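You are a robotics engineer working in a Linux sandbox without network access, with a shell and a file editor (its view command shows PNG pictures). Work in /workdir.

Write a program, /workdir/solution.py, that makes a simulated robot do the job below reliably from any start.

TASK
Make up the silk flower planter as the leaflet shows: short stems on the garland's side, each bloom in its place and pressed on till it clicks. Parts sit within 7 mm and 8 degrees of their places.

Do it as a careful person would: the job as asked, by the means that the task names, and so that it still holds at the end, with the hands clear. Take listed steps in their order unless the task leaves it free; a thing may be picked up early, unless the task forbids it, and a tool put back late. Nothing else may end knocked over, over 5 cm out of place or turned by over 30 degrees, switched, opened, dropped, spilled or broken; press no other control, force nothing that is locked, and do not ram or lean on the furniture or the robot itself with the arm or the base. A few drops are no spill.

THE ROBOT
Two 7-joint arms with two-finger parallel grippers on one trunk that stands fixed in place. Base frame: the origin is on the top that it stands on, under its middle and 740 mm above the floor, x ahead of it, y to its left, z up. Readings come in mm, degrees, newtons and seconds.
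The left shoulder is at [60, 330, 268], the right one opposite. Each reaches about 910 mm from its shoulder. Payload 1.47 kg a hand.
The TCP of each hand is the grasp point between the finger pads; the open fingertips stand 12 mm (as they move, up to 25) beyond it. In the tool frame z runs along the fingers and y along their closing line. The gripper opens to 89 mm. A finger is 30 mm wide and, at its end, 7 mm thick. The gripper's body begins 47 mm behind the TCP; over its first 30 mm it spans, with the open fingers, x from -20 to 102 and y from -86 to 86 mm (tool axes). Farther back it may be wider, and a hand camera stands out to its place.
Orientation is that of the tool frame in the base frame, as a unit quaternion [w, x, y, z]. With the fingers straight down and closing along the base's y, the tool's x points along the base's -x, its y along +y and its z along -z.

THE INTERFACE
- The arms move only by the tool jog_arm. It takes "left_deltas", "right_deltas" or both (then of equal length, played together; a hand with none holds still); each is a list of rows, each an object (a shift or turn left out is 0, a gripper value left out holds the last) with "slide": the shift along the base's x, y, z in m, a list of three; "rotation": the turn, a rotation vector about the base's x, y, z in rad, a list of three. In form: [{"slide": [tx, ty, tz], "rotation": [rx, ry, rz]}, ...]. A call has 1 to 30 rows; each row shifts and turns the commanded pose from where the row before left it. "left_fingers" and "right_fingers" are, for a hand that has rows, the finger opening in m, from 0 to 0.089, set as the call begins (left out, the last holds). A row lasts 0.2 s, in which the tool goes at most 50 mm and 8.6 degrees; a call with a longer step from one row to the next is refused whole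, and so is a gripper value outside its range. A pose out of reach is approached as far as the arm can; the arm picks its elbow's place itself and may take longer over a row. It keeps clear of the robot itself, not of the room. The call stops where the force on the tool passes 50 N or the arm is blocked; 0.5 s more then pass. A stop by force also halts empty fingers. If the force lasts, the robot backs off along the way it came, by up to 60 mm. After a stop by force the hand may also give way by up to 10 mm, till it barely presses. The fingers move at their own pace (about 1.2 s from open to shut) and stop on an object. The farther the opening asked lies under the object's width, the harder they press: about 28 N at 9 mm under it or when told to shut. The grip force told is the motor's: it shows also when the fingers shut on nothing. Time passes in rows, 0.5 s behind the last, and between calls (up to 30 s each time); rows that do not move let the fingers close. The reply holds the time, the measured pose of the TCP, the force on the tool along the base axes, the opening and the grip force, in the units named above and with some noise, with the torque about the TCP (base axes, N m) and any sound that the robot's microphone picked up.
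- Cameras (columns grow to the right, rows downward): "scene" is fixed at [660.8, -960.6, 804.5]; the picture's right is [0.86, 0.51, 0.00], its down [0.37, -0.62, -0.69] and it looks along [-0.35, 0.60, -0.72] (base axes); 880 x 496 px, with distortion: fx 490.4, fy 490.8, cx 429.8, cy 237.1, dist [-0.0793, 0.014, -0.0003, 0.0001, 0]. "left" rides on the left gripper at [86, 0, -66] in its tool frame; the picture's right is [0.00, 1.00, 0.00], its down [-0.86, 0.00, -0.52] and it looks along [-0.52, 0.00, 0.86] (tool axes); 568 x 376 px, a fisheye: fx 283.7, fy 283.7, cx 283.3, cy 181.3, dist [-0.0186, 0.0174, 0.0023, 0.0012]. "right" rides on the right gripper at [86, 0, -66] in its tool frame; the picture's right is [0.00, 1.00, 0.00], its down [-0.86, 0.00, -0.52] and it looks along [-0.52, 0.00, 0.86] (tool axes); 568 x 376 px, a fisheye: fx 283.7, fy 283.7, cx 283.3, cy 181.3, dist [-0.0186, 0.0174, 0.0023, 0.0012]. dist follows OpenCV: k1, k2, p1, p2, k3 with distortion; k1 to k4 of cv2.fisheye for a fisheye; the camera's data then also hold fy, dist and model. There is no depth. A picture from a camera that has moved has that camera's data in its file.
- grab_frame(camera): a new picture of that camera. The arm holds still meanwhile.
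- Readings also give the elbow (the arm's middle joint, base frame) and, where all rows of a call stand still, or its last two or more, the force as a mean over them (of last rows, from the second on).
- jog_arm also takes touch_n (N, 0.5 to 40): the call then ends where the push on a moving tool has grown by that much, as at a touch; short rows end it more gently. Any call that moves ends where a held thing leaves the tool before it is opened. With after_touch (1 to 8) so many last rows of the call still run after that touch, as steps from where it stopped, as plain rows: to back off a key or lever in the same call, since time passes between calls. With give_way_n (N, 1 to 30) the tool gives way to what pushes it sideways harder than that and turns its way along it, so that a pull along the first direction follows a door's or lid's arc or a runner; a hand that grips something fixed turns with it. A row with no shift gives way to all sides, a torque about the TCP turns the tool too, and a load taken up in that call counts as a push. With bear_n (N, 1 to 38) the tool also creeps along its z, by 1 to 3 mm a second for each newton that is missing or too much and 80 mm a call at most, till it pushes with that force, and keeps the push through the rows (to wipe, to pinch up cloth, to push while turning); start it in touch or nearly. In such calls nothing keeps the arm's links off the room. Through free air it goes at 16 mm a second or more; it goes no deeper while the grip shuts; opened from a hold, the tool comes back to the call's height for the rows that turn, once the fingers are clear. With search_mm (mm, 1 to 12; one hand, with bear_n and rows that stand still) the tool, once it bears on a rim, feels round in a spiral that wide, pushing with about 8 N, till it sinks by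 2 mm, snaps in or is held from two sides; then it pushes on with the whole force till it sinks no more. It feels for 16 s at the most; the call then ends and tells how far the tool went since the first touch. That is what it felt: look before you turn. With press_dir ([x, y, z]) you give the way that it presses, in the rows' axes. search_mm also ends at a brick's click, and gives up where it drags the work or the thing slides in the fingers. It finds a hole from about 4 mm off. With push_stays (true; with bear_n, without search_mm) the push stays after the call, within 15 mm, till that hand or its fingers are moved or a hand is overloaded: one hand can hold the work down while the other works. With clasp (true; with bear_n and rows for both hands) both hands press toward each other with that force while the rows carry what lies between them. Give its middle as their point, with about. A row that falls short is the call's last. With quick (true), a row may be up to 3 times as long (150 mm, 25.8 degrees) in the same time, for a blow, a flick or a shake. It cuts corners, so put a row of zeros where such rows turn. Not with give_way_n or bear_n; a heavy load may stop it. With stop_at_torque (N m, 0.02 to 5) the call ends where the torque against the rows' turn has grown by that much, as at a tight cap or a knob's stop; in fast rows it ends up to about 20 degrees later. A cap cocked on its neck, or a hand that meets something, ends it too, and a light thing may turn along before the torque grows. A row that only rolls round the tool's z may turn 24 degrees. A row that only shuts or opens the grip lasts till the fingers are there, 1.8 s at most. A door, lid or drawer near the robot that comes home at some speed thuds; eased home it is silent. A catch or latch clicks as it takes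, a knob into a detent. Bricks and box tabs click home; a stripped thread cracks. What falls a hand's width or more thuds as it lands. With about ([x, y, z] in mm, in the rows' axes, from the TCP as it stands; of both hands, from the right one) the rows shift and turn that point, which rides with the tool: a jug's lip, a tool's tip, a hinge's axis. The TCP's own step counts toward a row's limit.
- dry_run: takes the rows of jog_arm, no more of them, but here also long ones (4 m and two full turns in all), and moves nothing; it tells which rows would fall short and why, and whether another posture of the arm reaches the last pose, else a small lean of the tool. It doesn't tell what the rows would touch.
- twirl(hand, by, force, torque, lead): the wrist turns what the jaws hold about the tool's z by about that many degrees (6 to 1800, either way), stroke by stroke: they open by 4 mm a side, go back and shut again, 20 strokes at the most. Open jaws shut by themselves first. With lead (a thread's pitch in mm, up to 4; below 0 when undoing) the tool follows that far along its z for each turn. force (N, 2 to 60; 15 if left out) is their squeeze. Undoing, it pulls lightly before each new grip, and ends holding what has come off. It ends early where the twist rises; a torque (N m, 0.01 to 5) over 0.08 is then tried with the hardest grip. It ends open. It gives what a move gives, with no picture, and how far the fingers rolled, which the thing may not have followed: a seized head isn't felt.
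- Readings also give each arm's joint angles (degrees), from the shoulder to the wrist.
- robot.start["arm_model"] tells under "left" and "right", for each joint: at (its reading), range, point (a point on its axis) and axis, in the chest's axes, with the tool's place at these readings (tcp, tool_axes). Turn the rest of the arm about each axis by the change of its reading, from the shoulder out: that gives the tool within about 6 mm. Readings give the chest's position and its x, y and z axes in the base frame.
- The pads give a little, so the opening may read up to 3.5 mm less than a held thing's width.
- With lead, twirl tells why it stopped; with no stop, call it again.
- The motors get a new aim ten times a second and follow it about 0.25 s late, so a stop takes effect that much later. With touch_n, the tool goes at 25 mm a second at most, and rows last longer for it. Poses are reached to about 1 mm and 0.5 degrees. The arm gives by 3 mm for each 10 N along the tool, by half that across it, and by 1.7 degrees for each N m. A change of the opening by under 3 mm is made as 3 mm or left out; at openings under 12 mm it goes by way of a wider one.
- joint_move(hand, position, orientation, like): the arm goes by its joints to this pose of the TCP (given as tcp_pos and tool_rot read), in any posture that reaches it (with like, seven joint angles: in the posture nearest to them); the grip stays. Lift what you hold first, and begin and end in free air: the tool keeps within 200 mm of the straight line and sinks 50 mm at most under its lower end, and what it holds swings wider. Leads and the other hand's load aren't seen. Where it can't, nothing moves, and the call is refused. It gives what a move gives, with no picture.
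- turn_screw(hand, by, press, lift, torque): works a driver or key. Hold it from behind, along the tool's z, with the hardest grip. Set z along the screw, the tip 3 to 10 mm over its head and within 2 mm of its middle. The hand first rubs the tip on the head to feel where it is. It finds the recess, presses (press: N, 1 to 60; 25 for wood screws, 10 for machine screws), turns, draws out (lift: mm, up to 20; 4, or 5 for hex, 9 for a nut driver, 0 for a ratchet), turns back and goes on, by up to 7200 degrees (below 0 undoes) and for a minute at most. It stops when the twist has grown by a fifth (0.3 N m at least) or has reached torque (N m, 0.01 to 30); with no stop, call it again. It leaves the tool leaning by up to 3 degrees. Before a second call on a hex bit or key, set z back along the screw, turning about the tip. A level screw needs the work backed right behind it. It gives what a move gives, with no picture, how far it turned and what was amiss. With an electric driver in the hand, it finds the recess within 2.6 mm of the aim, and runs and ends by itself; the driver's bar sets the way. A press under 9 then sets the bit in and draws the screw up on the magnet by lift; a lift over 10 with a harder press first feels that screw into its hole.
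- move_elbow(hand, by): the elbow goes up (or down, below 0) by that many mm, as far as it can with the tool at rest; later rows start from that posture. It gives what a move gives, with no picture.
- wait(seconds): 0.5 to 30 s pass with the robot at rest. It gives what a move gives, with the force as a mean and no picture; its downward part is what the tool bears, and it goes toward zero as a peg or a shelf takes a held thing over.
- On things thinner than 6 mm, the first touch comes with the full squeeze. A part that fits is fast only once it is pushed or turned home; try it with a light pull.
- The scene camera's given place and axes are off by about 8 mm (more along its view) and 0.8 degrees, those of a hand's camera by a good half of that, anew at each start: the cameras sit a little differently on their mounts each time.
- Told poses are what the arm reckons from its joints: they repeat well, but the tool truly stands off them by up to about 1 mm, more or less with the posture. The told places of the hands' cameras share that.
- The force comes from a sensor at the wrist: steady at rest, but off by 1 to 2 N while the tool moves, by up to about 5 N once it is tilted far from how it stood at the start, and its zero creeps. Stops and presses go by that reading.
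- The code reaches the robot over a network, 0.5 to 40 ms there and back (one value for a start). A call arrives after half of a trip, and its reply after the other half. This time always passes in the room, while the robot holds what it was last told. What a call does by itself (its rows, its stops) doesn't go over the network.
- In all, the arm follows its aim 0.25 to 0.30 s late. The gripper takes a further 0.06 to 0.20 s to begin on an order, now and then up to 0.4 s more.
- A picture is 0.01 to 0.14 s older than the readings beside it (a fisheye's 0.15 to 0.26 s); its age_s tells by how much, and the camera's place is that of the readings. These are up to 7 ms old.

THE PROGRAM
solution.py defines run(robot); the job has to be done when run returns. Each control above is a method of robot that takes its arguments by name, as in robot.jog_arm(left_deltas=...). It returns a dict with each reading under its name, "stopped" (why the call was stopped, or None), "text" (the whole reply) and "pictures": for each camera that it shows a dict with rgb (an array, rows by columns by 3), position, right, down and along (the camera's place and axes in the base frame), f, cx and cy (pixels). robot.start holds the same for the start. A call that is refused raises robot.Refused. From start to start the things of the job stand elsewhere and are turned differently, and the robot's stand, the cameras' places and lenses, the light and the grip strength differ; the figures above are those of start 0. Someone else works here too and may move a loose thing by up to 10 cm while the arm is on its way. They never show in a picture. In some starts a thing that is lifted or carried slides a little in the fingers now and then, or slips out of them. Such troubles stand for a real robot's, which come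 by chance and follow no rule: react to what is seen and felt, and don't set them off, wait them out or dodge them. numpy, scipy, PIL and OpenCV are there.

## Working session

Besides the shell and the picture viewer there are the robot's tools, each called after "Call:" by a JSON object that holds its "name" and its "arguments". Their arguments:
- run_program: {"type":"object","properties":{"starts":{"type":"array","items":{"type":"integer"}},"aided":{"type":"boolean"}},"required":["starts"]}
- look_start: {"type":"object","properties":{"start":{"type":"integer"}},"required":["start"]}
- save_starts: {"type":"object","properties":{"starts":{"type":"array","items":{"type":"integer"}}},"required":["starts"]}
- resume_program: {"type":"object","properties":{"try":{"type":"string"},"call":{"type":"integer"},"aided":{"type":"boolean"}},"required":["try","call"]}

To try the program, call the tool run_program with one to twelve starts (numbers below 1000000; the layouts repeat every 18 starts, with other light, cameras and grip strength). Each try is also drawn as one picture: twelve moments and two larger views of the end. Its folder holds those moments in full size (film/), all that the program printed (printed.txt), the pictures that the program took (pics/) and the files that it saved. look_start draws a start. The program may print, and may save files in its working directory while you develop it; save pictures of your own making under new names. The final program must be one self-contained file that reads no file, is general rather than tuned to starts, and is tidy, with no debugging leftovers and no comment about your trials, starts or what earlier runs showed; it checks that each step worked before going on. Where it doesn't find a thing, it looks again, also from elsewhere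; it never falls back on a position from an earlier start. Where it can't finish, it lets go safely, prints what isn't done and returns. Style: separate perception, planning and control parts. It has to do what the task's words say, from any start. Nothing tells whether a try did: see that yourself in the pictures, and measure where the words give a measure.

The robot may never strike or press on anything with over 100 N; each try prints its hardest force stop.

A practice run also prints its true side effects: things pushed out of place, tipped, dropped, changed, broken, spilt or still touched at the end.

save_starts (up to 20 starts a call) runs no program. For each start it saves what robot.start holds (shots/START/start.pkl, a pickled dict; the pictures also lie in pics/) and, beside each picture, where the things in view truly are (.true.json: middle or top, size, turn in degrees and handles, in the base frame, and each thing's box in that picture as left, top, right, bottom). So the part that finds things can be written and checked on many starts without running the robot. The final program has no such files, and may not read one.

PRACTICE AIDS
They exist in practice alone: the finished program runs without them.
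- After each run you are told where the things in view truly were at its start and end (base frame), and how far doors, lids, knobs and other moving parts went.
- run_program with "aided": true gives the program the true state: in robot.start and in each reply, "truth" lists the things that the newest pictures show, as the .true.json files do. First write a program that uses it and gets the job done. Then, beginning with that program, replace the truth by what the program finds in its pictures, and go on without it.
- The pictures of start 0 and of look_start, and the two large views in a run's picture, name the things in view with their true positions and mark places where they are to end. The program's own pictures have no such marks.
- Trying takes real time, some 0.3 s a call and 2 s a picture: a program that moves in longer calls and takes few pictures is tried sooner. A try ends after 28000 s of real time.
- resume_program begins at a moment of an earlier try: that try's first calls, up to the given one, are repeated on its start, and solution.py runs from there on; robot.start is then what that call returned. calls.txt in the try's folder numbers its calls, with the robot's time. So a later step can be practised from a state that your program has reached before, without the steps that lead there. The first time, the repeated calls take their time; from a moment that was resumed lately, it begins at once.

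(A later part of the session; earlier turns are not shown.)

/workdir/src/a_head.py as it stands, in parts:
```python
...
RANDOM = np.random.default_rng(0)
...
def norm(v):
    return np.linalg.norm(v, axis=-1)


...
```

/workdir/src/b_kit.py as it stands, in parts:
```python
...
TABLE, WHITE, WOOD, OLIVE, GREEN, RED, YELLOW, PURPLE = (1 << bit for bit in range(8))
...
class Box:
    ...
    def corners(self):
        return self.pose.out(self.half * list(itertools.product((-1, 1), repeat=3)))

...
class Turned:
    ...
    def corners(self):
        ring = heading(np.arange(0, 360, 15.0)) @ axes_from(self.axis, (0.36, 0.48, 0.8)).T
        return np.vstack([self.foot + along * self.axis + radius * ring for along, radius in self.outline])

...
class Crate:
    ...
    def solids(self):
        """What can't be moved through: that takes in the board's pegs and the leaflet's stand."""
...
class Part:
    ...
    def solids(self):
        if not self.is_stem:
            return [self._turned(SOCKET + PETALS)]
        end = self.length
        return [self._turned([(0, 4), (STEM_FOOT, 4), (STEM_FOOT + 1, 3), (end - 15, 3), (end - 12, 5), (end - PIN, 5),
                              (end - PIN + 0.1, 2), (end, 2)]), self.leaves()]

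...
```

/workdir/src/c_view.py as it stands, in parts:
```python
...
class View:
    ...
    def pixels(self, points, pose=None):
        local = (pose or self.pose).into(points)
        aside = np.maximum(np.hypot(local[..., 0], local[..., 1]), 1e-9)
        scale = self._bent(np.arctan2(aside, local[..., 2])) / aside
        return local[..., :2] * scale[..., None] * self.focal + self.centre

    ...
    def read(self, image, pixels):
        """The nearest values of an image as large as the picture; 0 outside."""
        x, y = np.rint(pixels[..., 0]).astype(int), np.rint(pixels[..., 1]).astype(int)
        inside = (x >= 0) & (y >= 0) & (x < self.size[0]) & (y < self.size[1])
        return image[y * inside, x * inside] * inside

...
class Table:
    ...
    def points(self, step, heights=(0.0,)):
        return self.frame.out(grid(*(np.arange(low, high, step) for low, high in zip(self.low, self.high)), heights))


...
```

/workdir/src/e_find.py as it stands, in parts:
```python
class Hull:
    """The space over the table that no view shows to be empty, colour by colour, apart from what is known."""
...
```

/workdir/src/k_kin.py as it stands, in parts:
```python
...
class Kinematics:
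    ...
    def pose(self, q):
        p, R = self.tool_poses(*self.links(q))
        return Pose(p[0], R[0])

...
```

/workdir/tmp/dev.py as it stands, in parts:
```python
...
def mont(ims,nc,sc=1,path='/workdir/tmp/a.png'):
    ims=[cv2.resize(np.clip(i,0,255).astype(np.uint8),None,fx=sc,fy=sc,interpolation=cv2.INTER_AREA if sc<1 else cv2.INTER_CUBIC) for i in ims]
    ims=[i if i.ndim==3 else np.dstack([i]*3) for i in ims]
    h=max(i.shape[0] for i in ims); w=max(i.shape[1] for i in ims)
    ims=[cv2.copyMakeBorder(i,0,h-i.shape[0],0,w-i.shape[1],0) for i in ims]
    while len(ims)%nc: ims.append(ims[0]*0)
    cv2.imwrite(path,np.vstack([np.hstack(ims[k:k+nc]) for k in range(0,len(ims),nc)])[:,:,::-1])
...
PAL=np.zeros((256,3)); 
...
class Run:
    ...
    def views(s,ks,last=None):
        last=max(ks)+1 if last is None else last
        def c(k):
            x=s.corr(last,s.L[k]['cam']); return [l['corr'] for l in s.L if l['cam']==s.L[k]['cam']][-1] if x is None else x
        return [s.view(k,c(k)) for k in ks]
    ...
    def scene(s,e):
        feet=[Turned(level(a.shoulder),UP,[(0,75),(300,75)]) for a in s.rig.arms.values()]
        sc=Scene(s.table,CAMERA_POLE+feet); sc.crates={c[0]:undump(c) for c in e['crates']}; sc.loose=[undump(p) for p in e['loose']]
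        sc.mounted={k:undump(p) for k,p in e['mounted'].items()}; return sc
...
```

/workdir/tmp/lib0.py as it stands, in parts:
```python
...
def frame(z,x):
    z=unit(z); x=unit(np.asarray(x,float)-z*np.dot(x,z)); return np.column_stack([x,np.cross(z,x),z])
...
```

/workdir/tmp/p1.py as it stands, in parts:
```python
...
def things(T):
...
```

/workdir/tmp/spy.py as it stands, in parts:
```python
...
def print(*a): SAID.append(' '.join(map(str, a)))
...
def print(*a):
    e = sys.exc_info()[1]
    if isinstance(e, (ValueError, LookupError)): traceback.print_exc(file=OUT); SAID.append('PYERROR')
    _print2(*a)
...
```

```bash
cd /workdir; sed -n 270,530p src/s_job.py; cat tmp/spy.py tmp/dev.py tmp/mkres.py tmp/ed.py tmp/lg.sh
```

```text
    def find_garland(self):
        self.use(self.nearest_hand())
        planter, views = self.scene.crates["planter"], []
        shoulder = self.rig.arms[self.hand].shoulder
        for side, along in itertools.product((1, -1), (0, 1)):
            inward = planter.pose.R[:, 1] * np.sign(planter.pose.R[:, 1] @ (planter.middle - shoulder)) * side
            views += self.look_at(planter.middle - 38 * inward, 210, 52, [(bearing(inward), along)])
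            self.scene.confirm(views[-1:], planter.middle)
            self.scene.turn_to_garland(views)
            if self.scene.garland_known:
                return
        raise Trouble("the garland is not seen on either side")

    # ---- Picking

    def pick(self, plan):
        """Look closely at the thing, plan anew, and take it up. Returns the plan that is followed, if one is left."""
        rig, scene, hand = self.rig, self.scene, plan.hand
        self.refine_camera(hand)
        self.use(hand)
        if hand not in self.calibrated:
            self.compare(self.look_round(plan.thing.middle, 300, yaw_of(plan.pick.goal)))
        thing = self.study(plan.thing, plan.pick)
        plan = self.planner().transfer(hand, thing, plan.place, plan.mounting)
        if plan is None:
            return None
        self.hold, self.taken, visit = plan.hold, thing, plan.pick
        self.misses.append(visit.goal)
        rig.fingers(hand, self.hold.opening)
        rig.travel(self.space(), visit.posture)
        view = rig.photo(hand)
        scene.confirm([view], thing.middle)
        if thing.kind == "holder" and pushed_along(thing, view):
            raise Trouble("the holder has been moved along itself")
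        self.way_back = [visit.aside]
        self.grip(visit.goal, thing)
        rig.loads[hand] = thing.placed(rig.pose(hand).inverse())
        scene.remove(thing)
        self.way_back = [visit.aloft, visit.above]
        self.withdraw()
        if not rig.grips(hand, thing.kind):
            raise Trouble(f"{name(thing)} did not come along")
        self.misses.pop()
        return plan

    def study(self, thing, visit):
        """The thing as it shows from the side on which it is to be taken and, if it lies askew, from others."""
        scene, is_stem = self.scene, thing.kind in STEM_LENGTH
        slant = 20 if thing.kind == "holder" else 28 if is_stem and thing.lean > 45 else 55
        line = thing.axis if is_stem else np.zeros(3)
        views = self.inspect(thing.middle, 200, slant, yaw_of(visit.goal), visit.posture, line)
        if thing.kind == "holder" and thing.lean > 3:
            sides = [(bearing(thing.pose.R[:, 0]) + side, 0) for side in (90, -90)]
            views += self.look_at(thing.middle, 230, 45, sides)
        scene.confirm(views, thing.middle)
        thing = scene.restudy(thing, views if len(views) > 1 else views + scene.views)
        if thing.kind in BLOOMS and 20 < thing.lean < 160:
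            thing = scene.restudy(thing, views + self.inspect(thing.middle, 200, 55, bearing(thing.axis)))
        return thing

    def grip(self, goal, thing):
        rig, hand = self.rig, self.hand
        short = rig.feel(hand, goal, 5.0, creep=8)
        if short > 3.5 or rig.pose(hand).gap(goal)[0] > 4.5:
            raise Trouble(f"the fingers came to a stop {short:.0f} mm short of {name(thing)}")
        if rig.state["stopped"]:
            rig.shift(hand, 1.5 * UP)
        width = rig.fingers(hand, self.hold.squeeze)
        if not rig.grips(hand, thing.kind):
            rig.fingers(hand, self.hold.opening)
            raise Trouble(f"the fingers closed to {width:.0f} mm on {name(thing)}")

    def withdraw(self):
        while self.way_back:
            self.rig.glide(self.hand, self.way_back.pop(), touch=12.0)

    # ---- Putting

    def put_home(self, plan, hole):
        """Mount the load. One that doesn't go home is set down at once, to be taken afresh."""
        try:
            if plan.thing.kind == "holder":
                self.seat_holder(plan)
            elif plan.thing.is_stem:
                self.plant_stem(plan, hole)
            else:
                self.press_bloom(plan, hole)
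        except Misfit:
            self.recover()
            self.put_loads_aside()
            raise

    def check_load(self, view):
        """Take in how the load lies in the fingers now."""
        rig, hand = self.rig, self.hand
        if not rig.grips(hand, rig.loads[hand].kind):
            raise Trouble(f"{name(rig.loads[hand])} is no longer in the hand")
        rig.loads[hand] = study_load(rig.loads[hand], view) or rig.loads[hand]
        self.hold = replace(self.hold, load=rig.loads[hand])

    def bring(self, places, planned=None):
        """Carry the load to just above the first of the places that the arm can reach. A visit that was planned
        will do if no better one is found and the load lies as it was meant to.

        Returns that place, the visit, and a picture from there."""
        rig, hand = self.rig, self.hand
        for place in places:
            space = self.space()
            visit = best_visit(space, rig.joints(hand), put_visits(self.scene.room(), self.hold, place), picking=False)
            if visit is None and planned and self.aim(planned, place).gap(planned.goal)[0] < 3:
                visit = planned
            if visit:
                rig.travel(space, visit.posture)
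                self.way_back = [visit.aloft]
                rig.glide(hand, visit.above)
                view = rig.photo(hand)
                self.check_load(view)
                self.scene.confirm([view], place.middle)
                return place, visit, view
        raise Misfit(f"{name(rig.loads[hand])} can't be brought to its place as it is held")

    def aim(self, visit, place):
        """The tool pose, like the visit's, at which the load as it lies now is let go at the place."""
        held = self.rig.loads[self.hand].placed(visit.goal)
        goal = held.motion_to(drop_point(self.hold, place)) * visit.goal
        distance, angle = goal.gap(visit.goal)
        if distance > 14 or angle > 10:
            raise Misfit(f"{name(place)} has shifted in the hand")
        return goal

    def let_go(self, visit):
        rig, hand = self.rig, self.hand
        rig.fingers(hand, self.hold.opening)
        rig.loads[hand] = None
        self.way_back = [rig.pose(hand).shifted(visit.aside.p - visit.goal.p)]
        self.withdraw()

    def probe(self, goal, depth, spacing, touch):
        """Lower the load past a rim that lies so far above the goal. Where it meets the rim, try beside; where it
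        catches just below, push a little harder.

        Returns the goal as far aside as it went in."""
        rig, hand = self.rig, self.hand
        for offset in spacing * HEXAGONS @ turn(UP, yaw_of(goal)).T:
            aim = goal.shifted(offset)
            rig.glide(hand, aim.shifted((depth + 4) * UP))
            short = rig.feel(hand, aim.shifted((depth - 7) * UP), touch, creep=11)
            if 2.5 <= short < 5:
                short = rig.feel(hand, aim.shifted((depth - 7) * UP), 2 * touch, creep=5)
            if short < 2.5:
                return aim
            rig.shift(hand, (aim.p[2] + depth + 4 - rig.pose(hand).p[2]) * UP)
        raise Misfit(f"{name(rig.loads[hand])} does not go in")

    def sink(self, goal, touch, leeway):
        """Lower the load to the goal or till it bears, which must be within the leeway."""
        short = self.rig.feel(self.hand, goal, touch, creep=8)
        if short > leeway:
            raise Misfit(f"{name(self.rig.loads[self.hand])} sticks {short:.0f} mm above its place")

    def seat_holder(self, plan):
        scene, planter = self.scene, self.scene.crates["planter"]
        views = self.inspect(planter.middle + 26 * UP, 250, 25, yaw_of(plan.put.goal), near=plan.put.posture)
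        scene.confirm(views, planter.middle)
        self.check_load(views[-1])
        scene.add(fit_rim(planter, views))
        place, visit, _ = self.bring([scene.place(None, "holder")], plan.put)
        self.sink(self.enter_planter(self.aim(visit, place), drop_point(self.hold, place)), 8.0, 12.0)
        scene.add(planter_round(self.rig.held()[self.hand]))
        scene.add(scene.place(None, "holder"))
        self.let_go(visit)

    def enter_planter(self, goal, holder):
        """Dip a corner of the holder in, bring it up against the end wall and then the side wall, and level it.

        Returns the goal as far aside as the walls turned out to be."""
        rig, hand = self.rig, self.hand
        space = rig.space(hand, self.room(), hand_spheres(rig.opening(hand)))
        entry = best_entry(space, rig.joints(hand), goal, holder)
        leans, offset, stroke = entry.leans(), entry.first_offset(), entry.STANDOFF + entry.PLAY + 2.5
        rig.glide(hand, entry.pose(leans[0], offset + (entry.DIP + 6) * UP))
        self.sink(entry.pose(leans[0], offset), 4.0, 2.5)
        for wall, lean, then in zip((entry.end, entry.side), leans, leans[1:]):
            short = rig.feel(hand, entry.pose(lean, offset + stroke * wall), 4.0, creep=stroke)
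            offset = offset + (stroke - short + entry.DIP * (lean @ UP) @ wall - entry.PLAY) * wall
            rig.glide(hand, entry.pose(then, offset))
        return goal.shifted(level(offset))

    def plant_stem(self, plan, hole):
        scene, kind = self.scene, plan.thing.kind
        top = scene.holder.pose.out(HOLES[hole])
        views = self.inspect(top, 200, 28, yaw_of(plan.put.goal), near=plan.put.posture)
        scene.confirm(views, top)
        self.check_load(views[-1])
        scene.restudy_holder(views)
        place, visit, _ = self.bring([scene.place(hole, kind)], plan.put)
        goal, depth = self.aim(visit, place), sunk(drop_point(self.hold, place))
        scene.unchecked.add(hole)
        self.sink(self.probe(goal, depth, 3.5, 3.5), 4.0, max(depth - 14, 3))
        scene.mount(hole, place)
        self.let_go(visit)

    def check_stem(self, hole):
        """See whether a stem has sunk to the bottom of its hole."""
        place = self.scene.place(hole, stem_for(hole))
        views = self.inspect(place.at(place.length - 45), 190, 60, yaw_of(self.rig.pose(self.hand)))
        self.scene.check_hole(hole, views)

    def press_bloom(self, plan, hole):
        rig, scene, hand, kind = self.rig, self.scene, self.hand, plan.thing.kind
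        tip = scene.standing(hole, stem_for(hole)).tip
        views = self.inspect(tip - 15 * UP, 170, 58, yaw_of(plan.put.goal), near=plan.put.posture)
        scene.confirm(views, tip)
        self.check_load(views[-1])
        scene.restudy_stem(hole, views)
        _, visit, view = self.bring([scene.place(hole, kind)], plan.put)
        scene.restudy_stem(hole, views + [view.bare()] * 3)
        place = scene.place(hole, kind)
        idle = rig.force(hand)
        self.press(self.probe(self.aim(visit, place), sunk(place), 2.5, 3.0), idle)
        scene.mount(hole, place)
        self.let_go(visit)

    def press(self, goal, idle):
        """Push the bloom straight down, bit by bit, till it clicks; then take the push off."""
        rig, hand = self.rig, self.hand
        start = asked = rig.pose(hand).p
        try:
            while not rig.heard("snap"):
                here = rig.pose(hand).p
                if norm(rig.force(hand) - idle) > 42 or here[2] < goal.p[2] - 9:
                    raise Misfit(f"{name(rig.loads[hand])} does not click")
                step = 0.7 * level(start - here) - 1.2 * UP
                rig.shift(hand, step)
                asked = asked + step
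        finally:
            if not rig.state["stopped"]:
                rig.shift(hand, rig.pose(hand).p - asked)

    def set_down(self, places):
        """Put the load on the table. One that meets it early, as it lies askew in the fingers, is pressed level."""
        place, visit, _ = self.bring(places)
        goal = self.aim(visit, place).shifted(-1.0 * UP)
        if self.rig.feel(self.hand, goal, 3.5, creep=8) > 8:
            self.rig.feel(self.hand, goal, 8.0, creep=8)
        self.scene.add(place)
        self.let_go(visit)


def yaw_of(tool):
    """The way that the hand's camera faces, seen from above."""
    return bearing(tool.R[:, 1]) - 90


def run(robot):
    Job(robot).run()


# ---------------------------------------------------------------- dev only
import time, traceback, pickle
np.set_printoptions(suppress=True, precision=1, linewidth=200)
LOG = []; MOVES = []; FEELS = []
def say(*a):
    _print(f"[{SPY.n:3d} {SPY.t:4.0f}s c{time.process_time():3.0f}]", *a, file=OUT)
import io, builtins
OUT = io.StringIO(); _print = builtins.print; SAID = []
def print(*a): SAID.append(' '.join(map(str, a)))
def tpart(t):
    ax = heading(t['yaw']) * np.sin(np.radians(t['tilt'])) + UP * np.cos(np.radians(t['tilt']))
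    kind = t['name'].split()[0]; p = Part(kind, np.zeros(3), ax); c = np.array(t['centre'], float)
    if p.is_stem and t['tilt'] > 45: c = c + 3 * UP
    p.foot = c - ax * p.length / 2
    return p
def vs(thing):
    T = SPY.truth
    if not T: return ''
    if isinstance(thing, Crate):
        ts = [t for t in T if thing.kind in t['name'] and ('leaflet' in t['name']) == (thing.kind == 'leaflet')]
        if not ts: return 'no truth'
        t = ts[0]
        return f"err {thing.middle - t['centre']} yaw {(bearing(thing.pose.R[:, 0]) - t['yaw'] + 90) % 180 - 90:.2f} tilt {angle_between(thing.pose.R[:, 2], UP):.1f}/{t.get('tilt')}"
    ts = [t for t in T if t['name'].endswith('stem' if thing.is_stem else 'bloom')]
    if not ts: return 'no truth'
    c = thing.at(thing.length / 2)
    q = min((tpart(t) for t in ts), key=lambda q: norm(q.at(q.length / 2) - c))
    return f"err mid {c - q.at(q.length / 2)} foot {thing.foot - q.foot} tip {thing.tip - q.tip} lean {thing.lean:.1f}/{q.lean:.0f}"
class Spy:
    def __init__(s, r):
        s.r = r; s.start = r.start; s.Refused = r.Refused; s.truth = r.start.get('truth'); s.n = 0; s.d = r.start; s.t = 0; s.verbose = False; s.pics = 0
    def note(s, k, ok):
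        load = s.job.rig.loads[k['hand']]
        MOVES.append(dict(n=s.n, hand=k['hand'], ok=ok, like=k['like'], q={h: s.d[h + '_joint angles'] for h in HANDS}, load=load and dump(load), width=s.d[k['hand'] + '_grip_width']))
    def __getattr__(s, n):
        def f(**k):
            try: d = getattr(s.r, n)(**k)
            except s.Refused as e:
                say('REFUSED', n, str(e)[:60], np.round(k.get('like', 0)), np.array(s.d[k['hand'] + '_joint angles'])); s.note(k, False); raise
            if n == 'joint_move': s.note(k, True)
            s.d = {**s.d, **d}; s.n += 1; s.t = d.get('time_s', s.t)
            if n == 'grab_frame':
                s.truth = d.get('truth'); s.last = d['pictures'][k['camera']]; s.pics += 1
            if n == 'joint_move':
                dv = np.abs(np.array(d[k['hand'] + '_joint angles']) - k['like']).max()
                if dv > 25: say('dev', round(dv), np.round(k['like']), d[k['hand'] + '_joint angles'])
            heard = [l for l in d.get('text', '').splitlines() if 'heard' in l]
            if n == 'jog_arm' and (s.verbose or d.get('stopped') or heard):
                h = 'left' if 'left_deltas' in k else 'right'
                say('   jog', len(k[h + '_deltas']), np.array(d[h + '_tcp_pos']), 'F', np.array(d[h + '_force']), 'w', d[h + '_grip_width'], d[h + '_grip_force'], (d.get('stopped') or '')[:70], heard or '')
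            elif d.get('stopped') or heard: say('  ', n, d.get('stopped'), heard)
            return d
        return f
def wrap(cls, name, after=None, before=None):
    orig = getattr(cls, name)
    def f(self, *a, **k):
        if before: before(self, *a, **k)
        r = orig(self, *a, **k)
        if after: after(self, r, *a, **k)
        return r
    setattr(cls, name, f)
def _photo(rig, v, cam):
    pic = dict(SPY.last); pic['rgb'] = cv2.imencode('.jpg', np.asarray(pic['rgb']), [1, 97])[1]
    v.number = len(LOG)
    LOG.append(dict(cam=cam, tag=[f.name for f in traceback.extract_stack() if f.name not in ('f', '_photo', 'look_at', 'inspect', 'look_round')][-1], n=SPY.n, pic=pic, truth=SPY.truth, corr=rig.cameras[cam].correction.copy(),
                    load=rig.loads.get(cam) and dump(rig.loads[cam]), state={k: x for k, x in rig.state.items() if k not in ('pictures', 'truth')}))
def dump(t):
    return (t.kind, t.pose.p, t.pose.R, t.seated) if isinstance(t, Crate) else (t.kind, t.foot, t.axis)
wrap(Rig, 'photo', _photo)
EVENTS = []
def event(what, scene, **k):
    EVENTS.append(dict(what=what, n=SPY.n, pics=len(LOG), crates=[dump(c) for c in scene.crates.values()], loose=[dump(p) for p in scene.loose],
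                       mounted={key: dump(p) for key, p in scene.mounted.items()}, **k))
def _stock(sc, r, views):
    event('stock', sc, views=[v.number for v in views])
    say('stock', len(views), 'views; unseen', sc.unseen(), '|', ' '.join(f"{t.kind}{t.middle.round().astype(int).tolist()}".replace(' ', '') for t in sc.things()))
wrap(Scene, 'take_stock', _stock)
for _n in ('calibrate', 'compare'): wrap(Job, _n, lambda j, r, *a, _n=_n: say(_n, j.hand, j.rig.cameras[j.hand].correction.round(2).tolist(), j.hand in j.calibrated))
wrap(Job, 'find_garland', lambda j, r: say('garland', j.scene.garland_known, round(bearing(j.scene.holder.pose.R[:, 0]))))
def plan_text(p):
    return f"{p.hand} {p.thing.kind} {p.thing.middle} -> {p.place.middle} mount {p.mounting} cost {p.hold.cost:.0f}+{p.pick.cost:.0f}+{p.put.cost:.0f} open {p.hold.opening}"
wrap(Planner, 'next_move', lambda s, p, *a: say('PLAN', p and plan_text(p)), lambda s, kind, place: event('plan', s.scene, kind=kind, place=dump(place)))
wrap(Scene, 'restudy', lambda s, r, t, v: say('restudy', r.kind, 'moved', r.middle - t.middle, vs(r)), lambda s, t, v: event('restudy', s, thing=dump(t), views=[x.number for x in v]))
wrap(Scene, 'restudy_holder', lambda s, r, v: say('holder', vs(s.holder)))
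wrap(Scene, 'restudy_stem', lambda s, r, h, v: say('stem', h, vs(s.standing(h, stem_for(h)))), lambda s, h, v: event('restudy_stem', s, hole=h, views=[x.number for x in v]))
wrap(Job, 'check_stem', lambda j, r, h: say('stem stands', h, vs(j.scene.standing(h, stem_for(h))) if (h, stem_for(h)) in j.scene.mounted else 'NOT: LOOSE'), lambda j, h: event('check_stem', j.scene, hole=h))
wrap(Job, 'pick', lambda j, p, *a: say('picked', p and plan_text(p), 'w', j.rig.opening(j.hand)))
def _pre(j, v): j._was = j.rig.loads[j.hand]
def _post(j, r, v):
    now = j.rig.loads[j.hand]
    d = f"dfoot {now.foot - j._was.foot} dang {angle_between(now.axis, j._was.axis):.1f}" if isinstance(now, Part) else f"d {now.pose.p - j._was.pose.p} {now.pose.gap(j._was.pose)[1]:.1f}"
    say('load', d, '|', vs(now.placed(v.tool)))
wrap(Job, 'check_load', _post, _pre)
def _feel(rig, r, hand, goal, touch, creep=0):
    P = rig.pose(hand); FEELS.append((SPY.n, bool(rig.state['stopped']), P.p - goal.p, np.degrees(Rotation.from_matrix(P.R @ goal.R.T).as_rotvec())))
wrap(Rig, 'feel', _feel)
def _on(j, *a, **k): SPY.verbose = True
def _off(j, *a, **k): SPY.verbose = False
wrap(Job, 'probe', None, _on); wrap(Job, 'enter_planter', None, _on); wrap(Job, 'let_go', None, _off); wrap(Job, 'recover', None, _off); wrap(Job, 'grip', _off, _on)
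_init = Trouble.__init__
def _trouble(self, *a):
    _init(self, *a); say('TROUBLE', a[0], [f.name for f in traceback.extract_stack()[-6:-1] if f.name != 'f'])
Trouble.__init__ = _trouble
Job.MOST_TROUBLES = 7
import sys
_print2 = print
def print(*a):
    e = sys.exc_info()[1]
    if isinstance(e, (ValueError, LookupError)): traceback.print_exc(file=OUT); SAID.append('PYERROR')
    _print2(*a)
def run(robot):
    global SPY
    SPY = Spy(robot); job = SPY.job = Job(SPY)
    try: job.run()
    except Exception as e:
        traceback.print_exc(file=OUT); SAID.append('CRASH ' + repr(e))
    say('end; pictures', SPY.pics)
    open('log.txt', 'w').write(OUT.getvalue()); _print(' | '.join(SAID)[-420:])
    t = job.scene.table
    pickle.dump(dict(log=LOG, events=EVENTS, moves=MOVES, feels=FEELS, model=SPY.start['arm_model'], table=(t.frame.p, t.frame.R, t.low, t.high), truth=[]), open('data.pkl', 'wb'))
import sys,pickle,glob,time,os
SRC=sorted(glob.glob('/workdir/src/*.py'))
for f in SRC: exec(compile(open(f).read(),f,'exec'))
np.set_printoptions(suppress=True,precision=2,linewidth=200)
class Fake:
    def __init__(s,model,state): s.start=dict(state,arm_model=model)
    def wait(s,seconds): return s.state
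    def grab_frame(s,camera): return {'pictures':{camera:s.pic}}
def load(path):
    D=pickle.load(open(path if path.endswith('.pkl') else path+'/data.pkl','rb')); fk=Fake(D['model'],D['log'][0]['state']); rig=Rig(fk); V=[]
    for l in D['log']:
        fk.state=l['state']; fk.pic=dict(l['pic']); fk.pic['rgb']=cv2.imdecode(l['pic']['rgb'],1)
        v=rig.photo(l['cam']); v.tag=l['tag']; v.cam=l['cam']; v.tool=rig.pose(l['cam']) if l['cam'] in HANDS else None; V.append(v)
    return rig,V,D['truth']
def mont(ims,nc,sc=1,path='/workdir/tmp/a.png'):
    ims=[cv2.resize(np.clip(i,0,255).astype(np.uint8),None,fx=sc,fy=sc,interpolation=cv2.INTER_AREA if sc<1 else cv2.INTER_CUBIC) for i in ims]
    ims=[i if i.ndim==3 else np.dstack([i]*3) for i in ims]
    h=max(i.shape[0] for i in ims); w=max(i.shape[1] for i in ims)
    ims=[cv2.copyMakeBorder(i,0,h-i.shape[0],0,w-i.shape[1],0) for i in ims]
    while len(ims)%nc: ims.append(ims[0]*0)
    cv2.imwrite(path,np.vstack([np.hstack(ims[k:k+nc]) for k in range(0,len(ims),nc)])[:,:,::-1])
def tpart(t):
    ax=heading(t['yaw'])*np.sin(np.radians(t['tilt']))+UP*np.cos(np.radians(t['tilt']))
    kind=t['name'].split()[0]; p=Part(kind,np.zeros(3),ax); c=np.array(t['centre'],float)
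    if p.is_stem and t['tilt']>45: c=c+3*UP
    p.foot=c-ax*p.length/2; return p
PAL=np.zeros((256,3)); 
for b,c in ((TABLE,(110,150,200)),(WHITE,(255,255,255)),(WOOD,(220,160,90)),(OLIVE,(130,160,40)),(GREEN,(0,130,30)),(RED,(230,0,0)),(YELLOW,(255,240,0)),(PURPLE,(150,0,220))): PAL[b]=c
RUNS=['014_start0','015_start7','015_start5','015_start9','015_start12','015_start13','015_start14']
def calibrated(r):
    rig,V,T=load('/workdir/runs/'+r); table=find_table(V[0]); S=[v for v in V if v.tag=='survey']
    for v in S: v.renew()
    h=find_crate('holder',S,table,least=0.5); C=[v for v in V if v.tag in('survey','calib')]
    for reach in (18,5):
        for cam in [rig.cameras[k] for k in HANDS if k!=V[1].cam]+[V[1].camera]: h,n=fit_holes(h,[v for v in C if v.camera is cam],[cam],reach)
        for v in V: v.renew()
    return rig,V,T,table,h

def report(found,T,name):
    left=[t for t in T if t['name'].endswith(name)]; seen=[]
    for t in left:
        if all(norm(np.array(t['centre'])-u['centre'])>3 for u in seen): seen.append(t)
    for p in found:
        c=p.at(p.length/2); t=min(seen,key=lambda t:norm(c-tpart(t).at(tpart(t).length/2))) if seen else None
        if t is None or norm(c-t['centre'])>25: print('    EXTRA',p.kind,c,getattr(p,'dbg','')); continue
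        q=tpart(t); seen.remove(t); e=c-q.at(q.length/2); a=angle_between(p.axis,q.axis)
        if p.is_stem and t['tilt'] in ((86,69,91,93) if q.kind=='long' else (83,)): a=abs(p.lean-t['tilt'])
        bad=(p.is_stem and (p.kind!=q.kind or a>4)) or norm(e)>7.5
        print('    BAD' if bad else '    ok ',p.kind,q.kind,'tilt',t['tilt'],e.round(1),round(a,1),getattr(p,'dbg',''))
    for t in seen: print('    MISSED',t['name'],t['centre'],t['tilt'])
def overlay(v,things,sc=2,box=None,gain=None):
    im=v.rgb*(gain or min(2.2,235/np.percentile(v.rgb,98)))
    im=cv2.resize(np.clip(im,0,255).astype(np.uint8),None,fx=sc,fy=sc,interpolation=cv2.INTER_CUBIC)
    for t in things:
        P,N,k=silhouette(v.pose.p,[s.corners() for s,_,_ in t.pieces()],4 if isinstance(t,Crate) else 1.5)
        for x,y in (v.pixels(P)+0.5)*sc-0.5:
            if 0<=x<im.shape[1]-1 and 0<=y<im.shape[0]-1: im[int(y+.5),int(x+.5)]=(255,0,255)
    if box is not None:
        c=((v.pixels(box[0])+.5)*sc).astype(int); h=box[1]; im=cv2.copyMakeBorder(im,2*h,2*h,2*h,2*h,0); c=np.clip(c,-h,[im.shape[1]-3*h,im.shape[0]-3*h])
        im=im[c[1]+h:c[1]+3*h,c[0]+h:c[0]+3*h]
    return im

def undump(d):
    return Crate(d[0],Pose(d[1],d[2]),bool(d[3] if len(d)>3 else d[0]=='holder' and abs(d[1][2]-8)<4)) if d[0] in SIZES or d[0]=='leaflet' else Part(*d)
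class Run:
    def __init__(s,name):
        s.D=D=pickle.load(open(glob.glob('/workdir/runs/'+name+'/data.pkl')[0],'rb')); s.L=D['log']; s.E=D['events']
        s.fk=Fake(D['model'],s.L[0]['state']); s.rig=Rig(s.fk); t=D['table']; s.table=Table(Pose(t[0],t[1]),t[2],t[3]); s.cache={}
        for k,l in enumerate(s.L):
            if len(s.rig.cameras[l['cam']].table_tints)<7: s.view(k)
        s.cache={}
    def at(s,n): return max(k for k,l in enumerate(s.L) if l['n']<=n)
    def corr(s,k,cam):
        return next((l['corr'] for l in s.L[k:] if l['cam']==cam),None)
    def view(s,k,corr=None):
        l=s.L[k]; s.fk.state=l['state']; s.fk.pic=dict(l['pic']); s.fk.pic['rgb']=cv2.imdecode(l['pic']['rgb'],1)
        s.rig.loads=dict.fromkeys(HANDS)
        if l['load']: s.rig.loads[l['cam']]=undump(l['load'])
        s.rig.cameras[l['cam']].correction=l['corr'] if corr is None else corr
        v=s.rig.photo(l['cam']); v.number=k; v.tag=l['tag']; v.cam=l['cam']; v.load=s.rig.loads.get(l['cam']); v.truth=l['truth']; return v
    def views(s,ks,last=None):
        last=max(ks)+1 if last is None else last
        def c(k):
            x=s.corr(last,s.L[k]['cam']); return [l['corr'] for l in s.L if l['cam']==s.L[k]['cam']][-1] if x is None else x
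        return [s.view(k,c(k)) for k in ks]
    def event(s,what,n): return [e for e in s.E if e['what']==what and e['n']<=n][-1]
    def scene(s,e):
        feet=[Turned(level(a.shoulder),UP,[(0,75),(300,75)]) for a in s.rig.arms.values()]
        sc=Scene(s.table,CAMERA_POLE+feet); sc.crates={c[0]:undump(c) for c in e['crates']}; sc.loose=[undump(p) for p in e['loose']]
        sc.mounted={k:undump(p) for k,p in e['mounted'].items()}; return sc
def zoom(v,things,at,h=150,sc=2,gain=None): return overlay(v,things,sc,(at,h),gain)
# usage: mkres.py RUN call  -> writes tmp/res.py which seeds the job's knowledge from the last 'plan' event before the call
exec(open('/workdir/tmp/dev.py').read())
nm,n=sys.argv[1],int(sys.argv[2]); R=Run(nm); e=R.event('plan',n)
L=lambda d:(d[0],np.asarray(d[1]).tolist(),np.asarray(d[2]).tolist(),bool(getattr(undump(d),'seated',False)))
cor={h:[l['corr'] for l in R.L if l['cam']==h and l['n']<=n][-1].tolist() for h in HANDS if any(l['cam']==h and l['n']<=n for l in R.L)}
t=R.D['table']
open('/workdir/tmp/res.py','w').write(f'''
MODEL={R.D['model']!r}
_job_init=Job.__init__
def _seeded(self, robot):
    robot.start = dict(robot.start, arm_model=MODEL); robot.start.setdefault('chest position', {list(R.L[0]['state']['chest position'])!r})
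    _job_init(self, robot); rig=self.rig
    und=lambda d: Crate(d[0],Pose(d[1],d[2]),d[3]) if d[0] in SIZES or d[0]=='leaflet' else Part(d[0],np.array(d[1]),np.array(d[2]))
    feet=[Turned(level(a.shoulder),UP,[(0,75),(300,75)]) for a in rig.arms.values()]
    sc=self.scene=Scene(Table(Pose({t[0].tolist()},{t[1].tolist()}),np.array({t[2].tolist()}),np.array({t[3].tolist()})),CAMERA_POLE+feet)
    sc.crates={{c[0]:und(c) for c in {[L(c) for c in e['crates']]!r}}}; sc.loose=[und(c) for c in {[L(c) for c in e['loose']]!r}]
    sc.mounted={{k:und(p) for k,p in { {k:L(p) for k,p in e['mounted'].items()}!r}.items()}}; sc.garland_known=sc.seated
    for h,c in {cor!r}.items():
        rig.cameras[h].correction=np.array(c)
        if any(c): self.calibrated.add(h); self.refined.add(h)
Job.__init__=_seeded
Job.MOST_MOVES={int(sys.argv[3]) if len(sys.argv)>3 else 60}
''')
class Ed:
    def __init__(s,name):
        import glob; s.p=glob.glob('/workdir/src/'+name+'*.py')[0] if '/' not in name else '/workdir/'+name; s.s=open(s.p).read()
    def rep(s,a,b):
        assert s.s.count(a)==1,(s.s.count(a),a); s.s=s.s.replace(a,b); s.save(); return s
    def between(s,a,b,new):
        assert s.s.count(a)==1,(s.s.count(a),a); i=s.s.index(a); j=s.s.index(b,i+1) if b else len(s.s); s.s=s.s[:i]+new+s.s[j:]; s.save(); return s
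    def save(s): open(s.p,'w').write(s.s)
#!/bin/bash
# compact log: tmp/lg.sh RUN from to width
tmp/seg.sh $1 ${2:-0} ${3:-9999} ${4:-170} | awk '/REFUSED/{n++; next} {if(n) print "   ("n" refused)"; n=0; print}'
```

```bash
cd /workdir; ls runs | tail -30; grep -n "stock" runs/039_start106/log.txt | cut -c1-260 | head -30
```

```text
036_start82
037_start84
037_start85
037_start86
037_start87
037_start88
037_start89
037_start90
037_start91
037_start92
037_start93
037_start94
037_start95
038_start100
038_start101
038_start102
038_start103
038_start104
038_start105
038_start106
038_start107
038_start96
038_start97
038_start98
038_start99
039_start106
039_start99
040_start99
041_start99
042_start99
3:[ 48   59s c 15] stock 13 views; unseen ['white'] | holder[396,186,31] leaflet[599,48,132] planter[339,269,26] block[533,434,18] board[166,68,5] long[438,552,9] short[527,172,17] short[277,333,17] long[635,329,15] short[369,546,11] long[555,412,93] red[167,2
5:[ 66   92s c 35] stock 18 views; unseen ['white'] | holder[396,186,31] leaflet[599,48,132] planter[339,269,26] block[533,434,18] board[166,68,5] long[438,552,9] short[277,333,17] short[527,172,17] long[635,329,15] short[369,546,11] long[555,412,93] red[167,2
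6:[ 96  149s c 53] stock 25 views; unseen ['white'] | holder[396,186,31] leaflet[599,48,132] planter[339,269,26] block[533,434,18] board[166,68,5] long[438,552,9] short[277,333,17] short[369,546,10] long[555,412,93] short[527,172,17] long[635,329,15] red[167,2
8:[128  208s c 69] stock 31 views; unseen ['white'] | holder[396,186,31] leaflet[600,48,132] planter[339,269,26] block[533,434,18] board[166,68,5] long[438,552,9] short[277,333,17] long[555,412,93] short[369,546,11] short[527,172,17] long[635,329,15] red[167,2
132:[553  851s c125] stock 10 views; unseen ['white'] | holder[338,268,39] leaflet[599,49,132] planter[340,269,26] block[534,434,18] board[166,68,5] red[116,-160,28] yellow[216,126,37] yellow[187,-60,28] purple[297,39,28] long[394,302,115] long[335,241,115] lo
134:[574  886s c136] stock 15 views; unseen ['white'] | holder[338,268,39] leaflet[600,48,132] planter[340,269,26] block[534,435,18] board[166,68,5] red[116,-160,27] yellow[216,126,37] yellow[187,-60,27] purple[297,38,27] long[394,302,115] long[335,241,115] lo
135:[602  932s c151] stock 22 views; unseen ['white'] | holder[338,268,39] leaflet[600,48,132] planter[339,269,26] block[533,435,18] board[166,68,5] red[116,-160,26] yellow[216,126,37] yellow[186,-60,27] purple[297,39,27] long[394,302,115] long[335,241,115] lo
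136:[631  980s c167] stock 28 views; unseen ['white'] | holder[338,268,39] leaflet[600,48,132] planter[339,269,26] block[533,435,18] board[166,68,5] red[116,-160,27] yellow[216,126,37] yellow[187,-60,27] purple[297,38,27] long[394,302,115] long[335,241,115] lo
138:[669 1038s c179] stock 10 views; unseen ['white'] | holder[338,268,39] leaflet[599,49,132] planter[339,269,26] block[533,435,18] board[166,68,5] red[116,-160,28] yellow[187,-59,29] yellow[216,126,37] purple[297,39,27] long[394,302,115] long[335,241,115] lo
139:[694 1081s c198] stock 15 views; unseen ['white'] | holder[338,268,39] leaflet[600,48,132] planter[339,269,26] block[533,435,18] board[166,68,5] red[116,-161,27] yellow[216,126,37] yellow[187,-60,28] purple[297,39,27] long[394,302,115] long[335,241,115] lo
140:[723 1137s c216] stock 22 views; unseen ['white'] | holder[338,268,39] leaflet[600,48,132] planter[339,269,26] block[533,435,18] board[166,68,5] red[116,-160,27] yellow[216,126,37] yellow[187,-60,28] purple[297,39,27] long[394,302,115] long[335,241,115] lo
141:[753 1192s c231] stock 28 views; unseen ['white'] | holder[338,268,39] leaflet[601,48,132] planter[339,269,26] block[534,435,18] board[166,68,5] red[116,-160,26] yellow[216,126,37] yellow[187,-60,27] purple[297,39,27] long[394,302,115] long[335,241,115] lo
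143:[790 1246s c244] stock 10 views; unseen ['white'] | holder[338,268,39] leaflet[599,49,132] planter[339,269,26] block[533,434,18] board[166,68,5] red[116,-160,28] yellow[216,126,37] yellow[187,-60,30] purple[297,39,29] long[394,302,115] long[335,241,115] lo
148:[817 1293s c260] stock 15 views; unseen ['white'] | holder[338,268,39] leaflet[600,49,132] planter[339,269,26] block[533,434,18] board[166,68,5] red[116,-161,26] yellow[216,126,36] yellow[186,-60,27] purple[297,38,27] long[394,302,115] long[335,241,115] lo
149:[847 1344s c273] stock 22 views; unseen ['white'] | holder[338,268,39] leaflet[600,49,132] planter[339,268,26] block[534,434,18] board[166,68,5] red[116,-160,26] yellow[216,126,36] yellow[186,-60,27] purple[297,38,27] long[394,302,115] long[335,241,115] lo
150:[877 1396s c288] stock 28 views; unseen ['white'] | holder[338,268,39] leaflet[600,48,132] planter[339,269,26] block[533,434,18] board[166,68,5] red[116,-160,26] yellow[216,126,37] yellow[187,-60,27] purple[297,38,27] long[394,302,115] long[335,241,115] lo
152:[917 1452s c300] stock 10 views; unseen ['white'] | holder[338,268,39] leaflet[599,49,132] planter[339,269,26] block[533,434,18] board[166,68,5] red[116,-160,28] yellow[216,126,37] yellow[187,-60,29] purple[297,39,28] long[394,302,115] long[335,241,115] lo
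153:[934 1479s c313] stock 15 views; unseen ['white'] | holder[338,268,39] leaflet[599,49,132] planter[339,269,26] block[533,434,18] board[166,67,5] red[116,-161,27] yellow[215,126,36] yellow[186,-61,27] purple[296,38,27] long[394,302,115] long[335,241,115] lo
154:[961 1523s c326] stock 22 views; unseen ['white'] | holder[338,268,39] leaflet[599,49,132] planter[339,269,26] block[533,434,18] board[165,68,5] red[115,-160,26] yellow[216,126,36] yellow[186,-60,26] purple[296,39,26] long[394,302,115] long[335,241,115] lo
155:[988 1567s c340] stock 28 views; unseen ['white'] | holder[338,268,39] leaflet[600,49,132] planter[339,269,26] block[533,434,18] board[166,68,5] red[116,-161,26] yellow[216,126,36] yellow[186,-61,26] purple[297,38,26] long[394,302,115] long[335,241,115] lo
157:[1028 1629s c351] stock 10 views; unseen ['white'] | holder[338,268,39] leaflet[599,49,132] planter[339,269,26] block[533,434,18] board[166,68,5] red[116,-160,28] yellow[216,126,38] yellow[187,-60,29] purple[297,39,28] long[394,302,115] long[335,241,115] l
158:[1048 1666s c368] stock 15 views; unseen ['white'] | holder[338,268,39] leaflet[599,49,132] planter[339,269,26] block[533,434,18] board[166,68,5] red[116,-161,27] yellow[186,-61,28] yellow[216,126,37] purple[297,38,27] long[394,302,115] long[335,241,115] l
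159:[1081 1722s c386] stock 22 views; unseen ['white'] | holder[338,268,39] leaflet[599,48,132] planter[339,269,26] block[533,434,18] board[166,68,5] red[116,-160,27] yellow[216,126,37] yellow[186,-60,27] purple[296,38,27] long[394,302,115] long[335,241,115] l
160:[1112 1784s c403] stock 28 views; unseen ['white'] | holder[338,268,39] leaflet[600,48,132] planter[339,269,26] block[533,434,18] board[166,68,5] red[116,-160,27] yellow[216,125,37] yellow[186,-61,28] purple[297,38,27] long[394,302,115] long[335,241,115] l
162:[1154 1849s c416] stock 10 views; unseen [] | holder[338,268,39] leaflet[600,48,132] planter[339,269,26] block[533,434,18] board[166,68,5] red[116,-159,28] white[114,148,28] yellow[216,126,38] yellow[187,-60,29] purple[297,39,29] long[394,302,115] long[335
```

```bash
cd /workdir; cat > tmp/w1.py <<'E'
exec(open('/workdir/tmp/dev.py').read())
R=Run('039_start106')
es=[e for e in R.E if e['what']=='stock']
e=es[0]; V=R.views(e['views']); sc=R.scene(e)
at=np.array([114,148,27.])
ims=[];ims2=[]
for v in V:
    px=v.pixels(at)
    if not (10<px[0]<558 and 10<px[1]<366): continue
    x,y=px.astype(int); h=50
    def crop(im): 
        im=cv2.copyMakeBorder(im,h,h,h,h,0); return im[y:y+2*h,x:x+2*h]
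    ims.append(crop(np.clip(v.rgb*1.5,0,255))); ims.append(crop(PAL[v.classes]))
    print(v.number,v.cam,px,norm(v.pose.p-at), v.pose.p)
mont(ims,6,2.2)
hull=Hull(V,sc.table,sc.crates.values(),sc.fixtures)
P=hull.points(WHITE); print(len(P),(norm(P-at)<30).sum())
E
python3 tmp/w1.py
```

```text
2 left [332.57 274.92] 497.1182239859946 [385.51  -0.85 415.91]
3 left [279.66 313.68] 549.8074360808363 [ 385.92 -130.46  415.34]
4 left [385.05  82.9 ] 415.3345319038612 [133.05   4.38 416.25]
6 left [458.33  90.49] 475.6325563710726 [ 133.59 -125.53  415.61]
7 left [457.28 113.98] 474.3249695342389 [385.51 131.86 415.59]
8 left [226.71 276.37] 499.19362755691054 [ 255.51 -130.67  416.25]
9 left [185.99 309.3 ] 581.5370800363021 [ 255.64 -260.92  415.47]
10 left [ 20.88 195.46] 695.173762983052 [395.27 651.11 415.63]
11 left [101.88  63.82] 464.0450787274432 [339.26 293.78 405.61]
12 left [460.12  67.35] 462.7563176733425 [366.51  66.14 406.05]
13 left [258.49 270.91] 559.0948806726627 [519.95 215.32 405.5 ]
62185 1771
```

View /workdir/tmp/a.png

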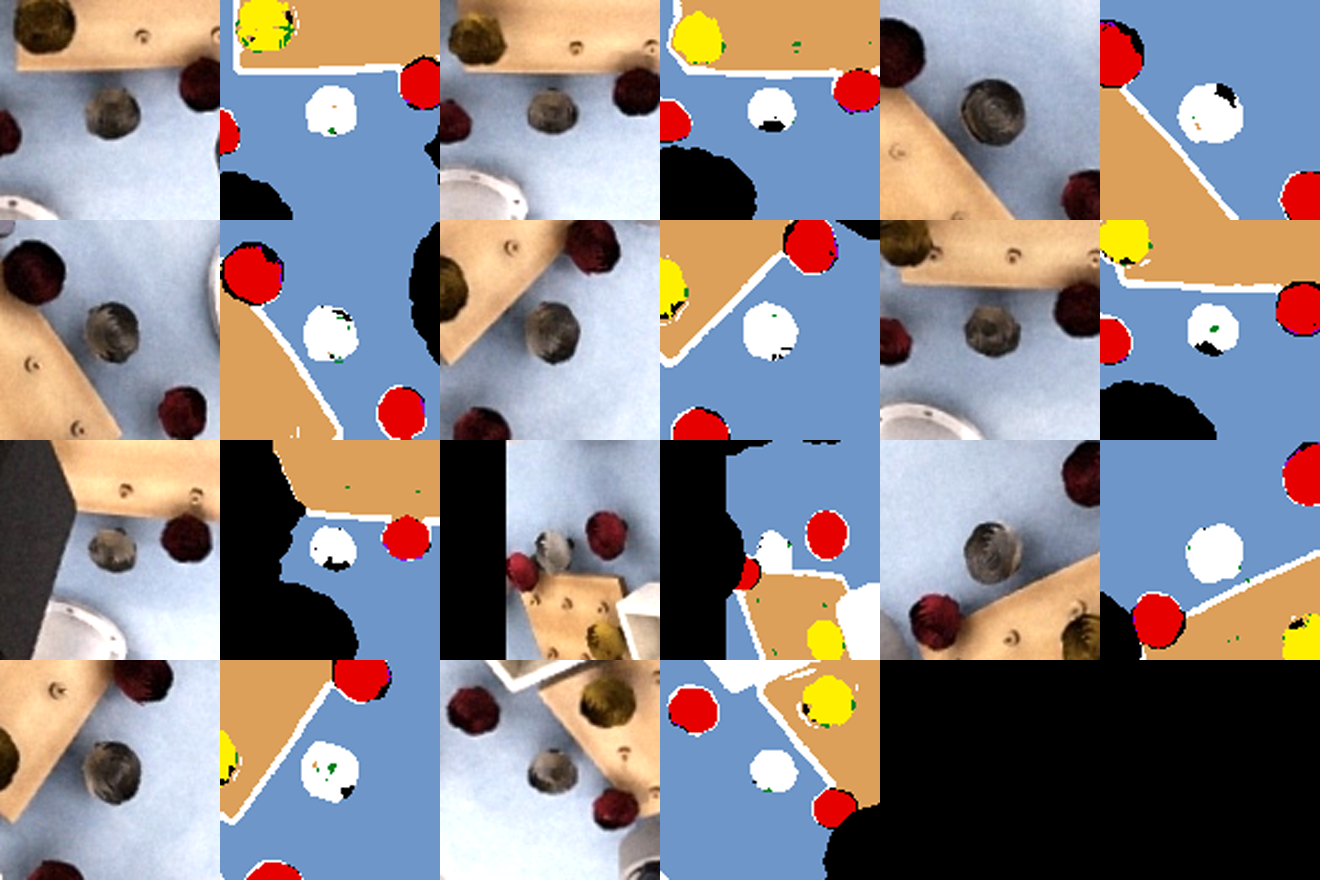

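```bash
cd /workdir; cat >> tmp/w1.py <<'E'
Q=P.copy()
for _ in range(14):
    tries=Q[RANDOM.integers(len(Q),size=200)]
    c=(cdist(tries,Q)<20).sum(1); m=tries[np.argmax(c)]; print(m,c.max()); Q=Q[norm(Q-m)>30]
im=np.zeros((900,900,3))
for p in P: 
    y,x=int(800-p[0]),int(700-p[1])
    if 0<=x<900 and 0<=y<900: im[y-1:y+2,x-1:x+2]=np.maximum(im[y-1:y+2,x-1:x+2],(min(255,60+p[2]*1.2),100,100))
for t in sc.things():
    for s in t.solids()[:1]:
        if hasattr(s,'corners'):
            c=s.corners(); cv2.polylines(im,[cv2.convexHull(np.c_[700-c[:,1],800-c[:,0]].astype(np.int32))],True,(0,255,0))
mont([im],1,1)
print(sc.table.frame.R, sc.table.low, sc.table.high)
E
python3 tmp/w1.py | tail -22
```

```text
10 left [ 20.88 195.46] 695.173762983052 [395.27 651.11 415.63]
11 left [101.88  63.82] 464.0450787274432 [339.26 293.78 405.61]
12 left [460.12  67.35] 462.7563176733425 [366.51  66.14 406.05]
13 left [258.49 270.91] 559.0948806726627 [519.95 215.32 405.5 ]
62185 1771
[ 124.37 -531.27   40.5 ] 1237
[ 145.92 -569.27   19.5 ] 1233
[-153.72 -266.41   25.5 ] 1237
[  83.79 -499.81   28.5 ] 1231
[-115.72 -244.86   58.5 ] 1148
[ 141.12 -505.67   70.5 ] 1035
[ 171.22 -552.08   49.5 ] 1113
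[  45.35 -470.44   19.5 ] 1036
[ -75.  -293.3   49.5] 1038
[  91.94 -461.55   55.5 ] 1018
[-196.26 -254.05   10.5 ] 944
[  88.4 -542.2   10.5] 901
[122.69 147.56  28.5 ] 1006
[-137.49 -181.41   82.5 ] 861
[[-0.7   0.71  0.  ]
 [-0.71 -0.7   0.  ]
 [ 0.    0.    1.  ]] [-1139.24  -258.92] [379.07 605.37]
```

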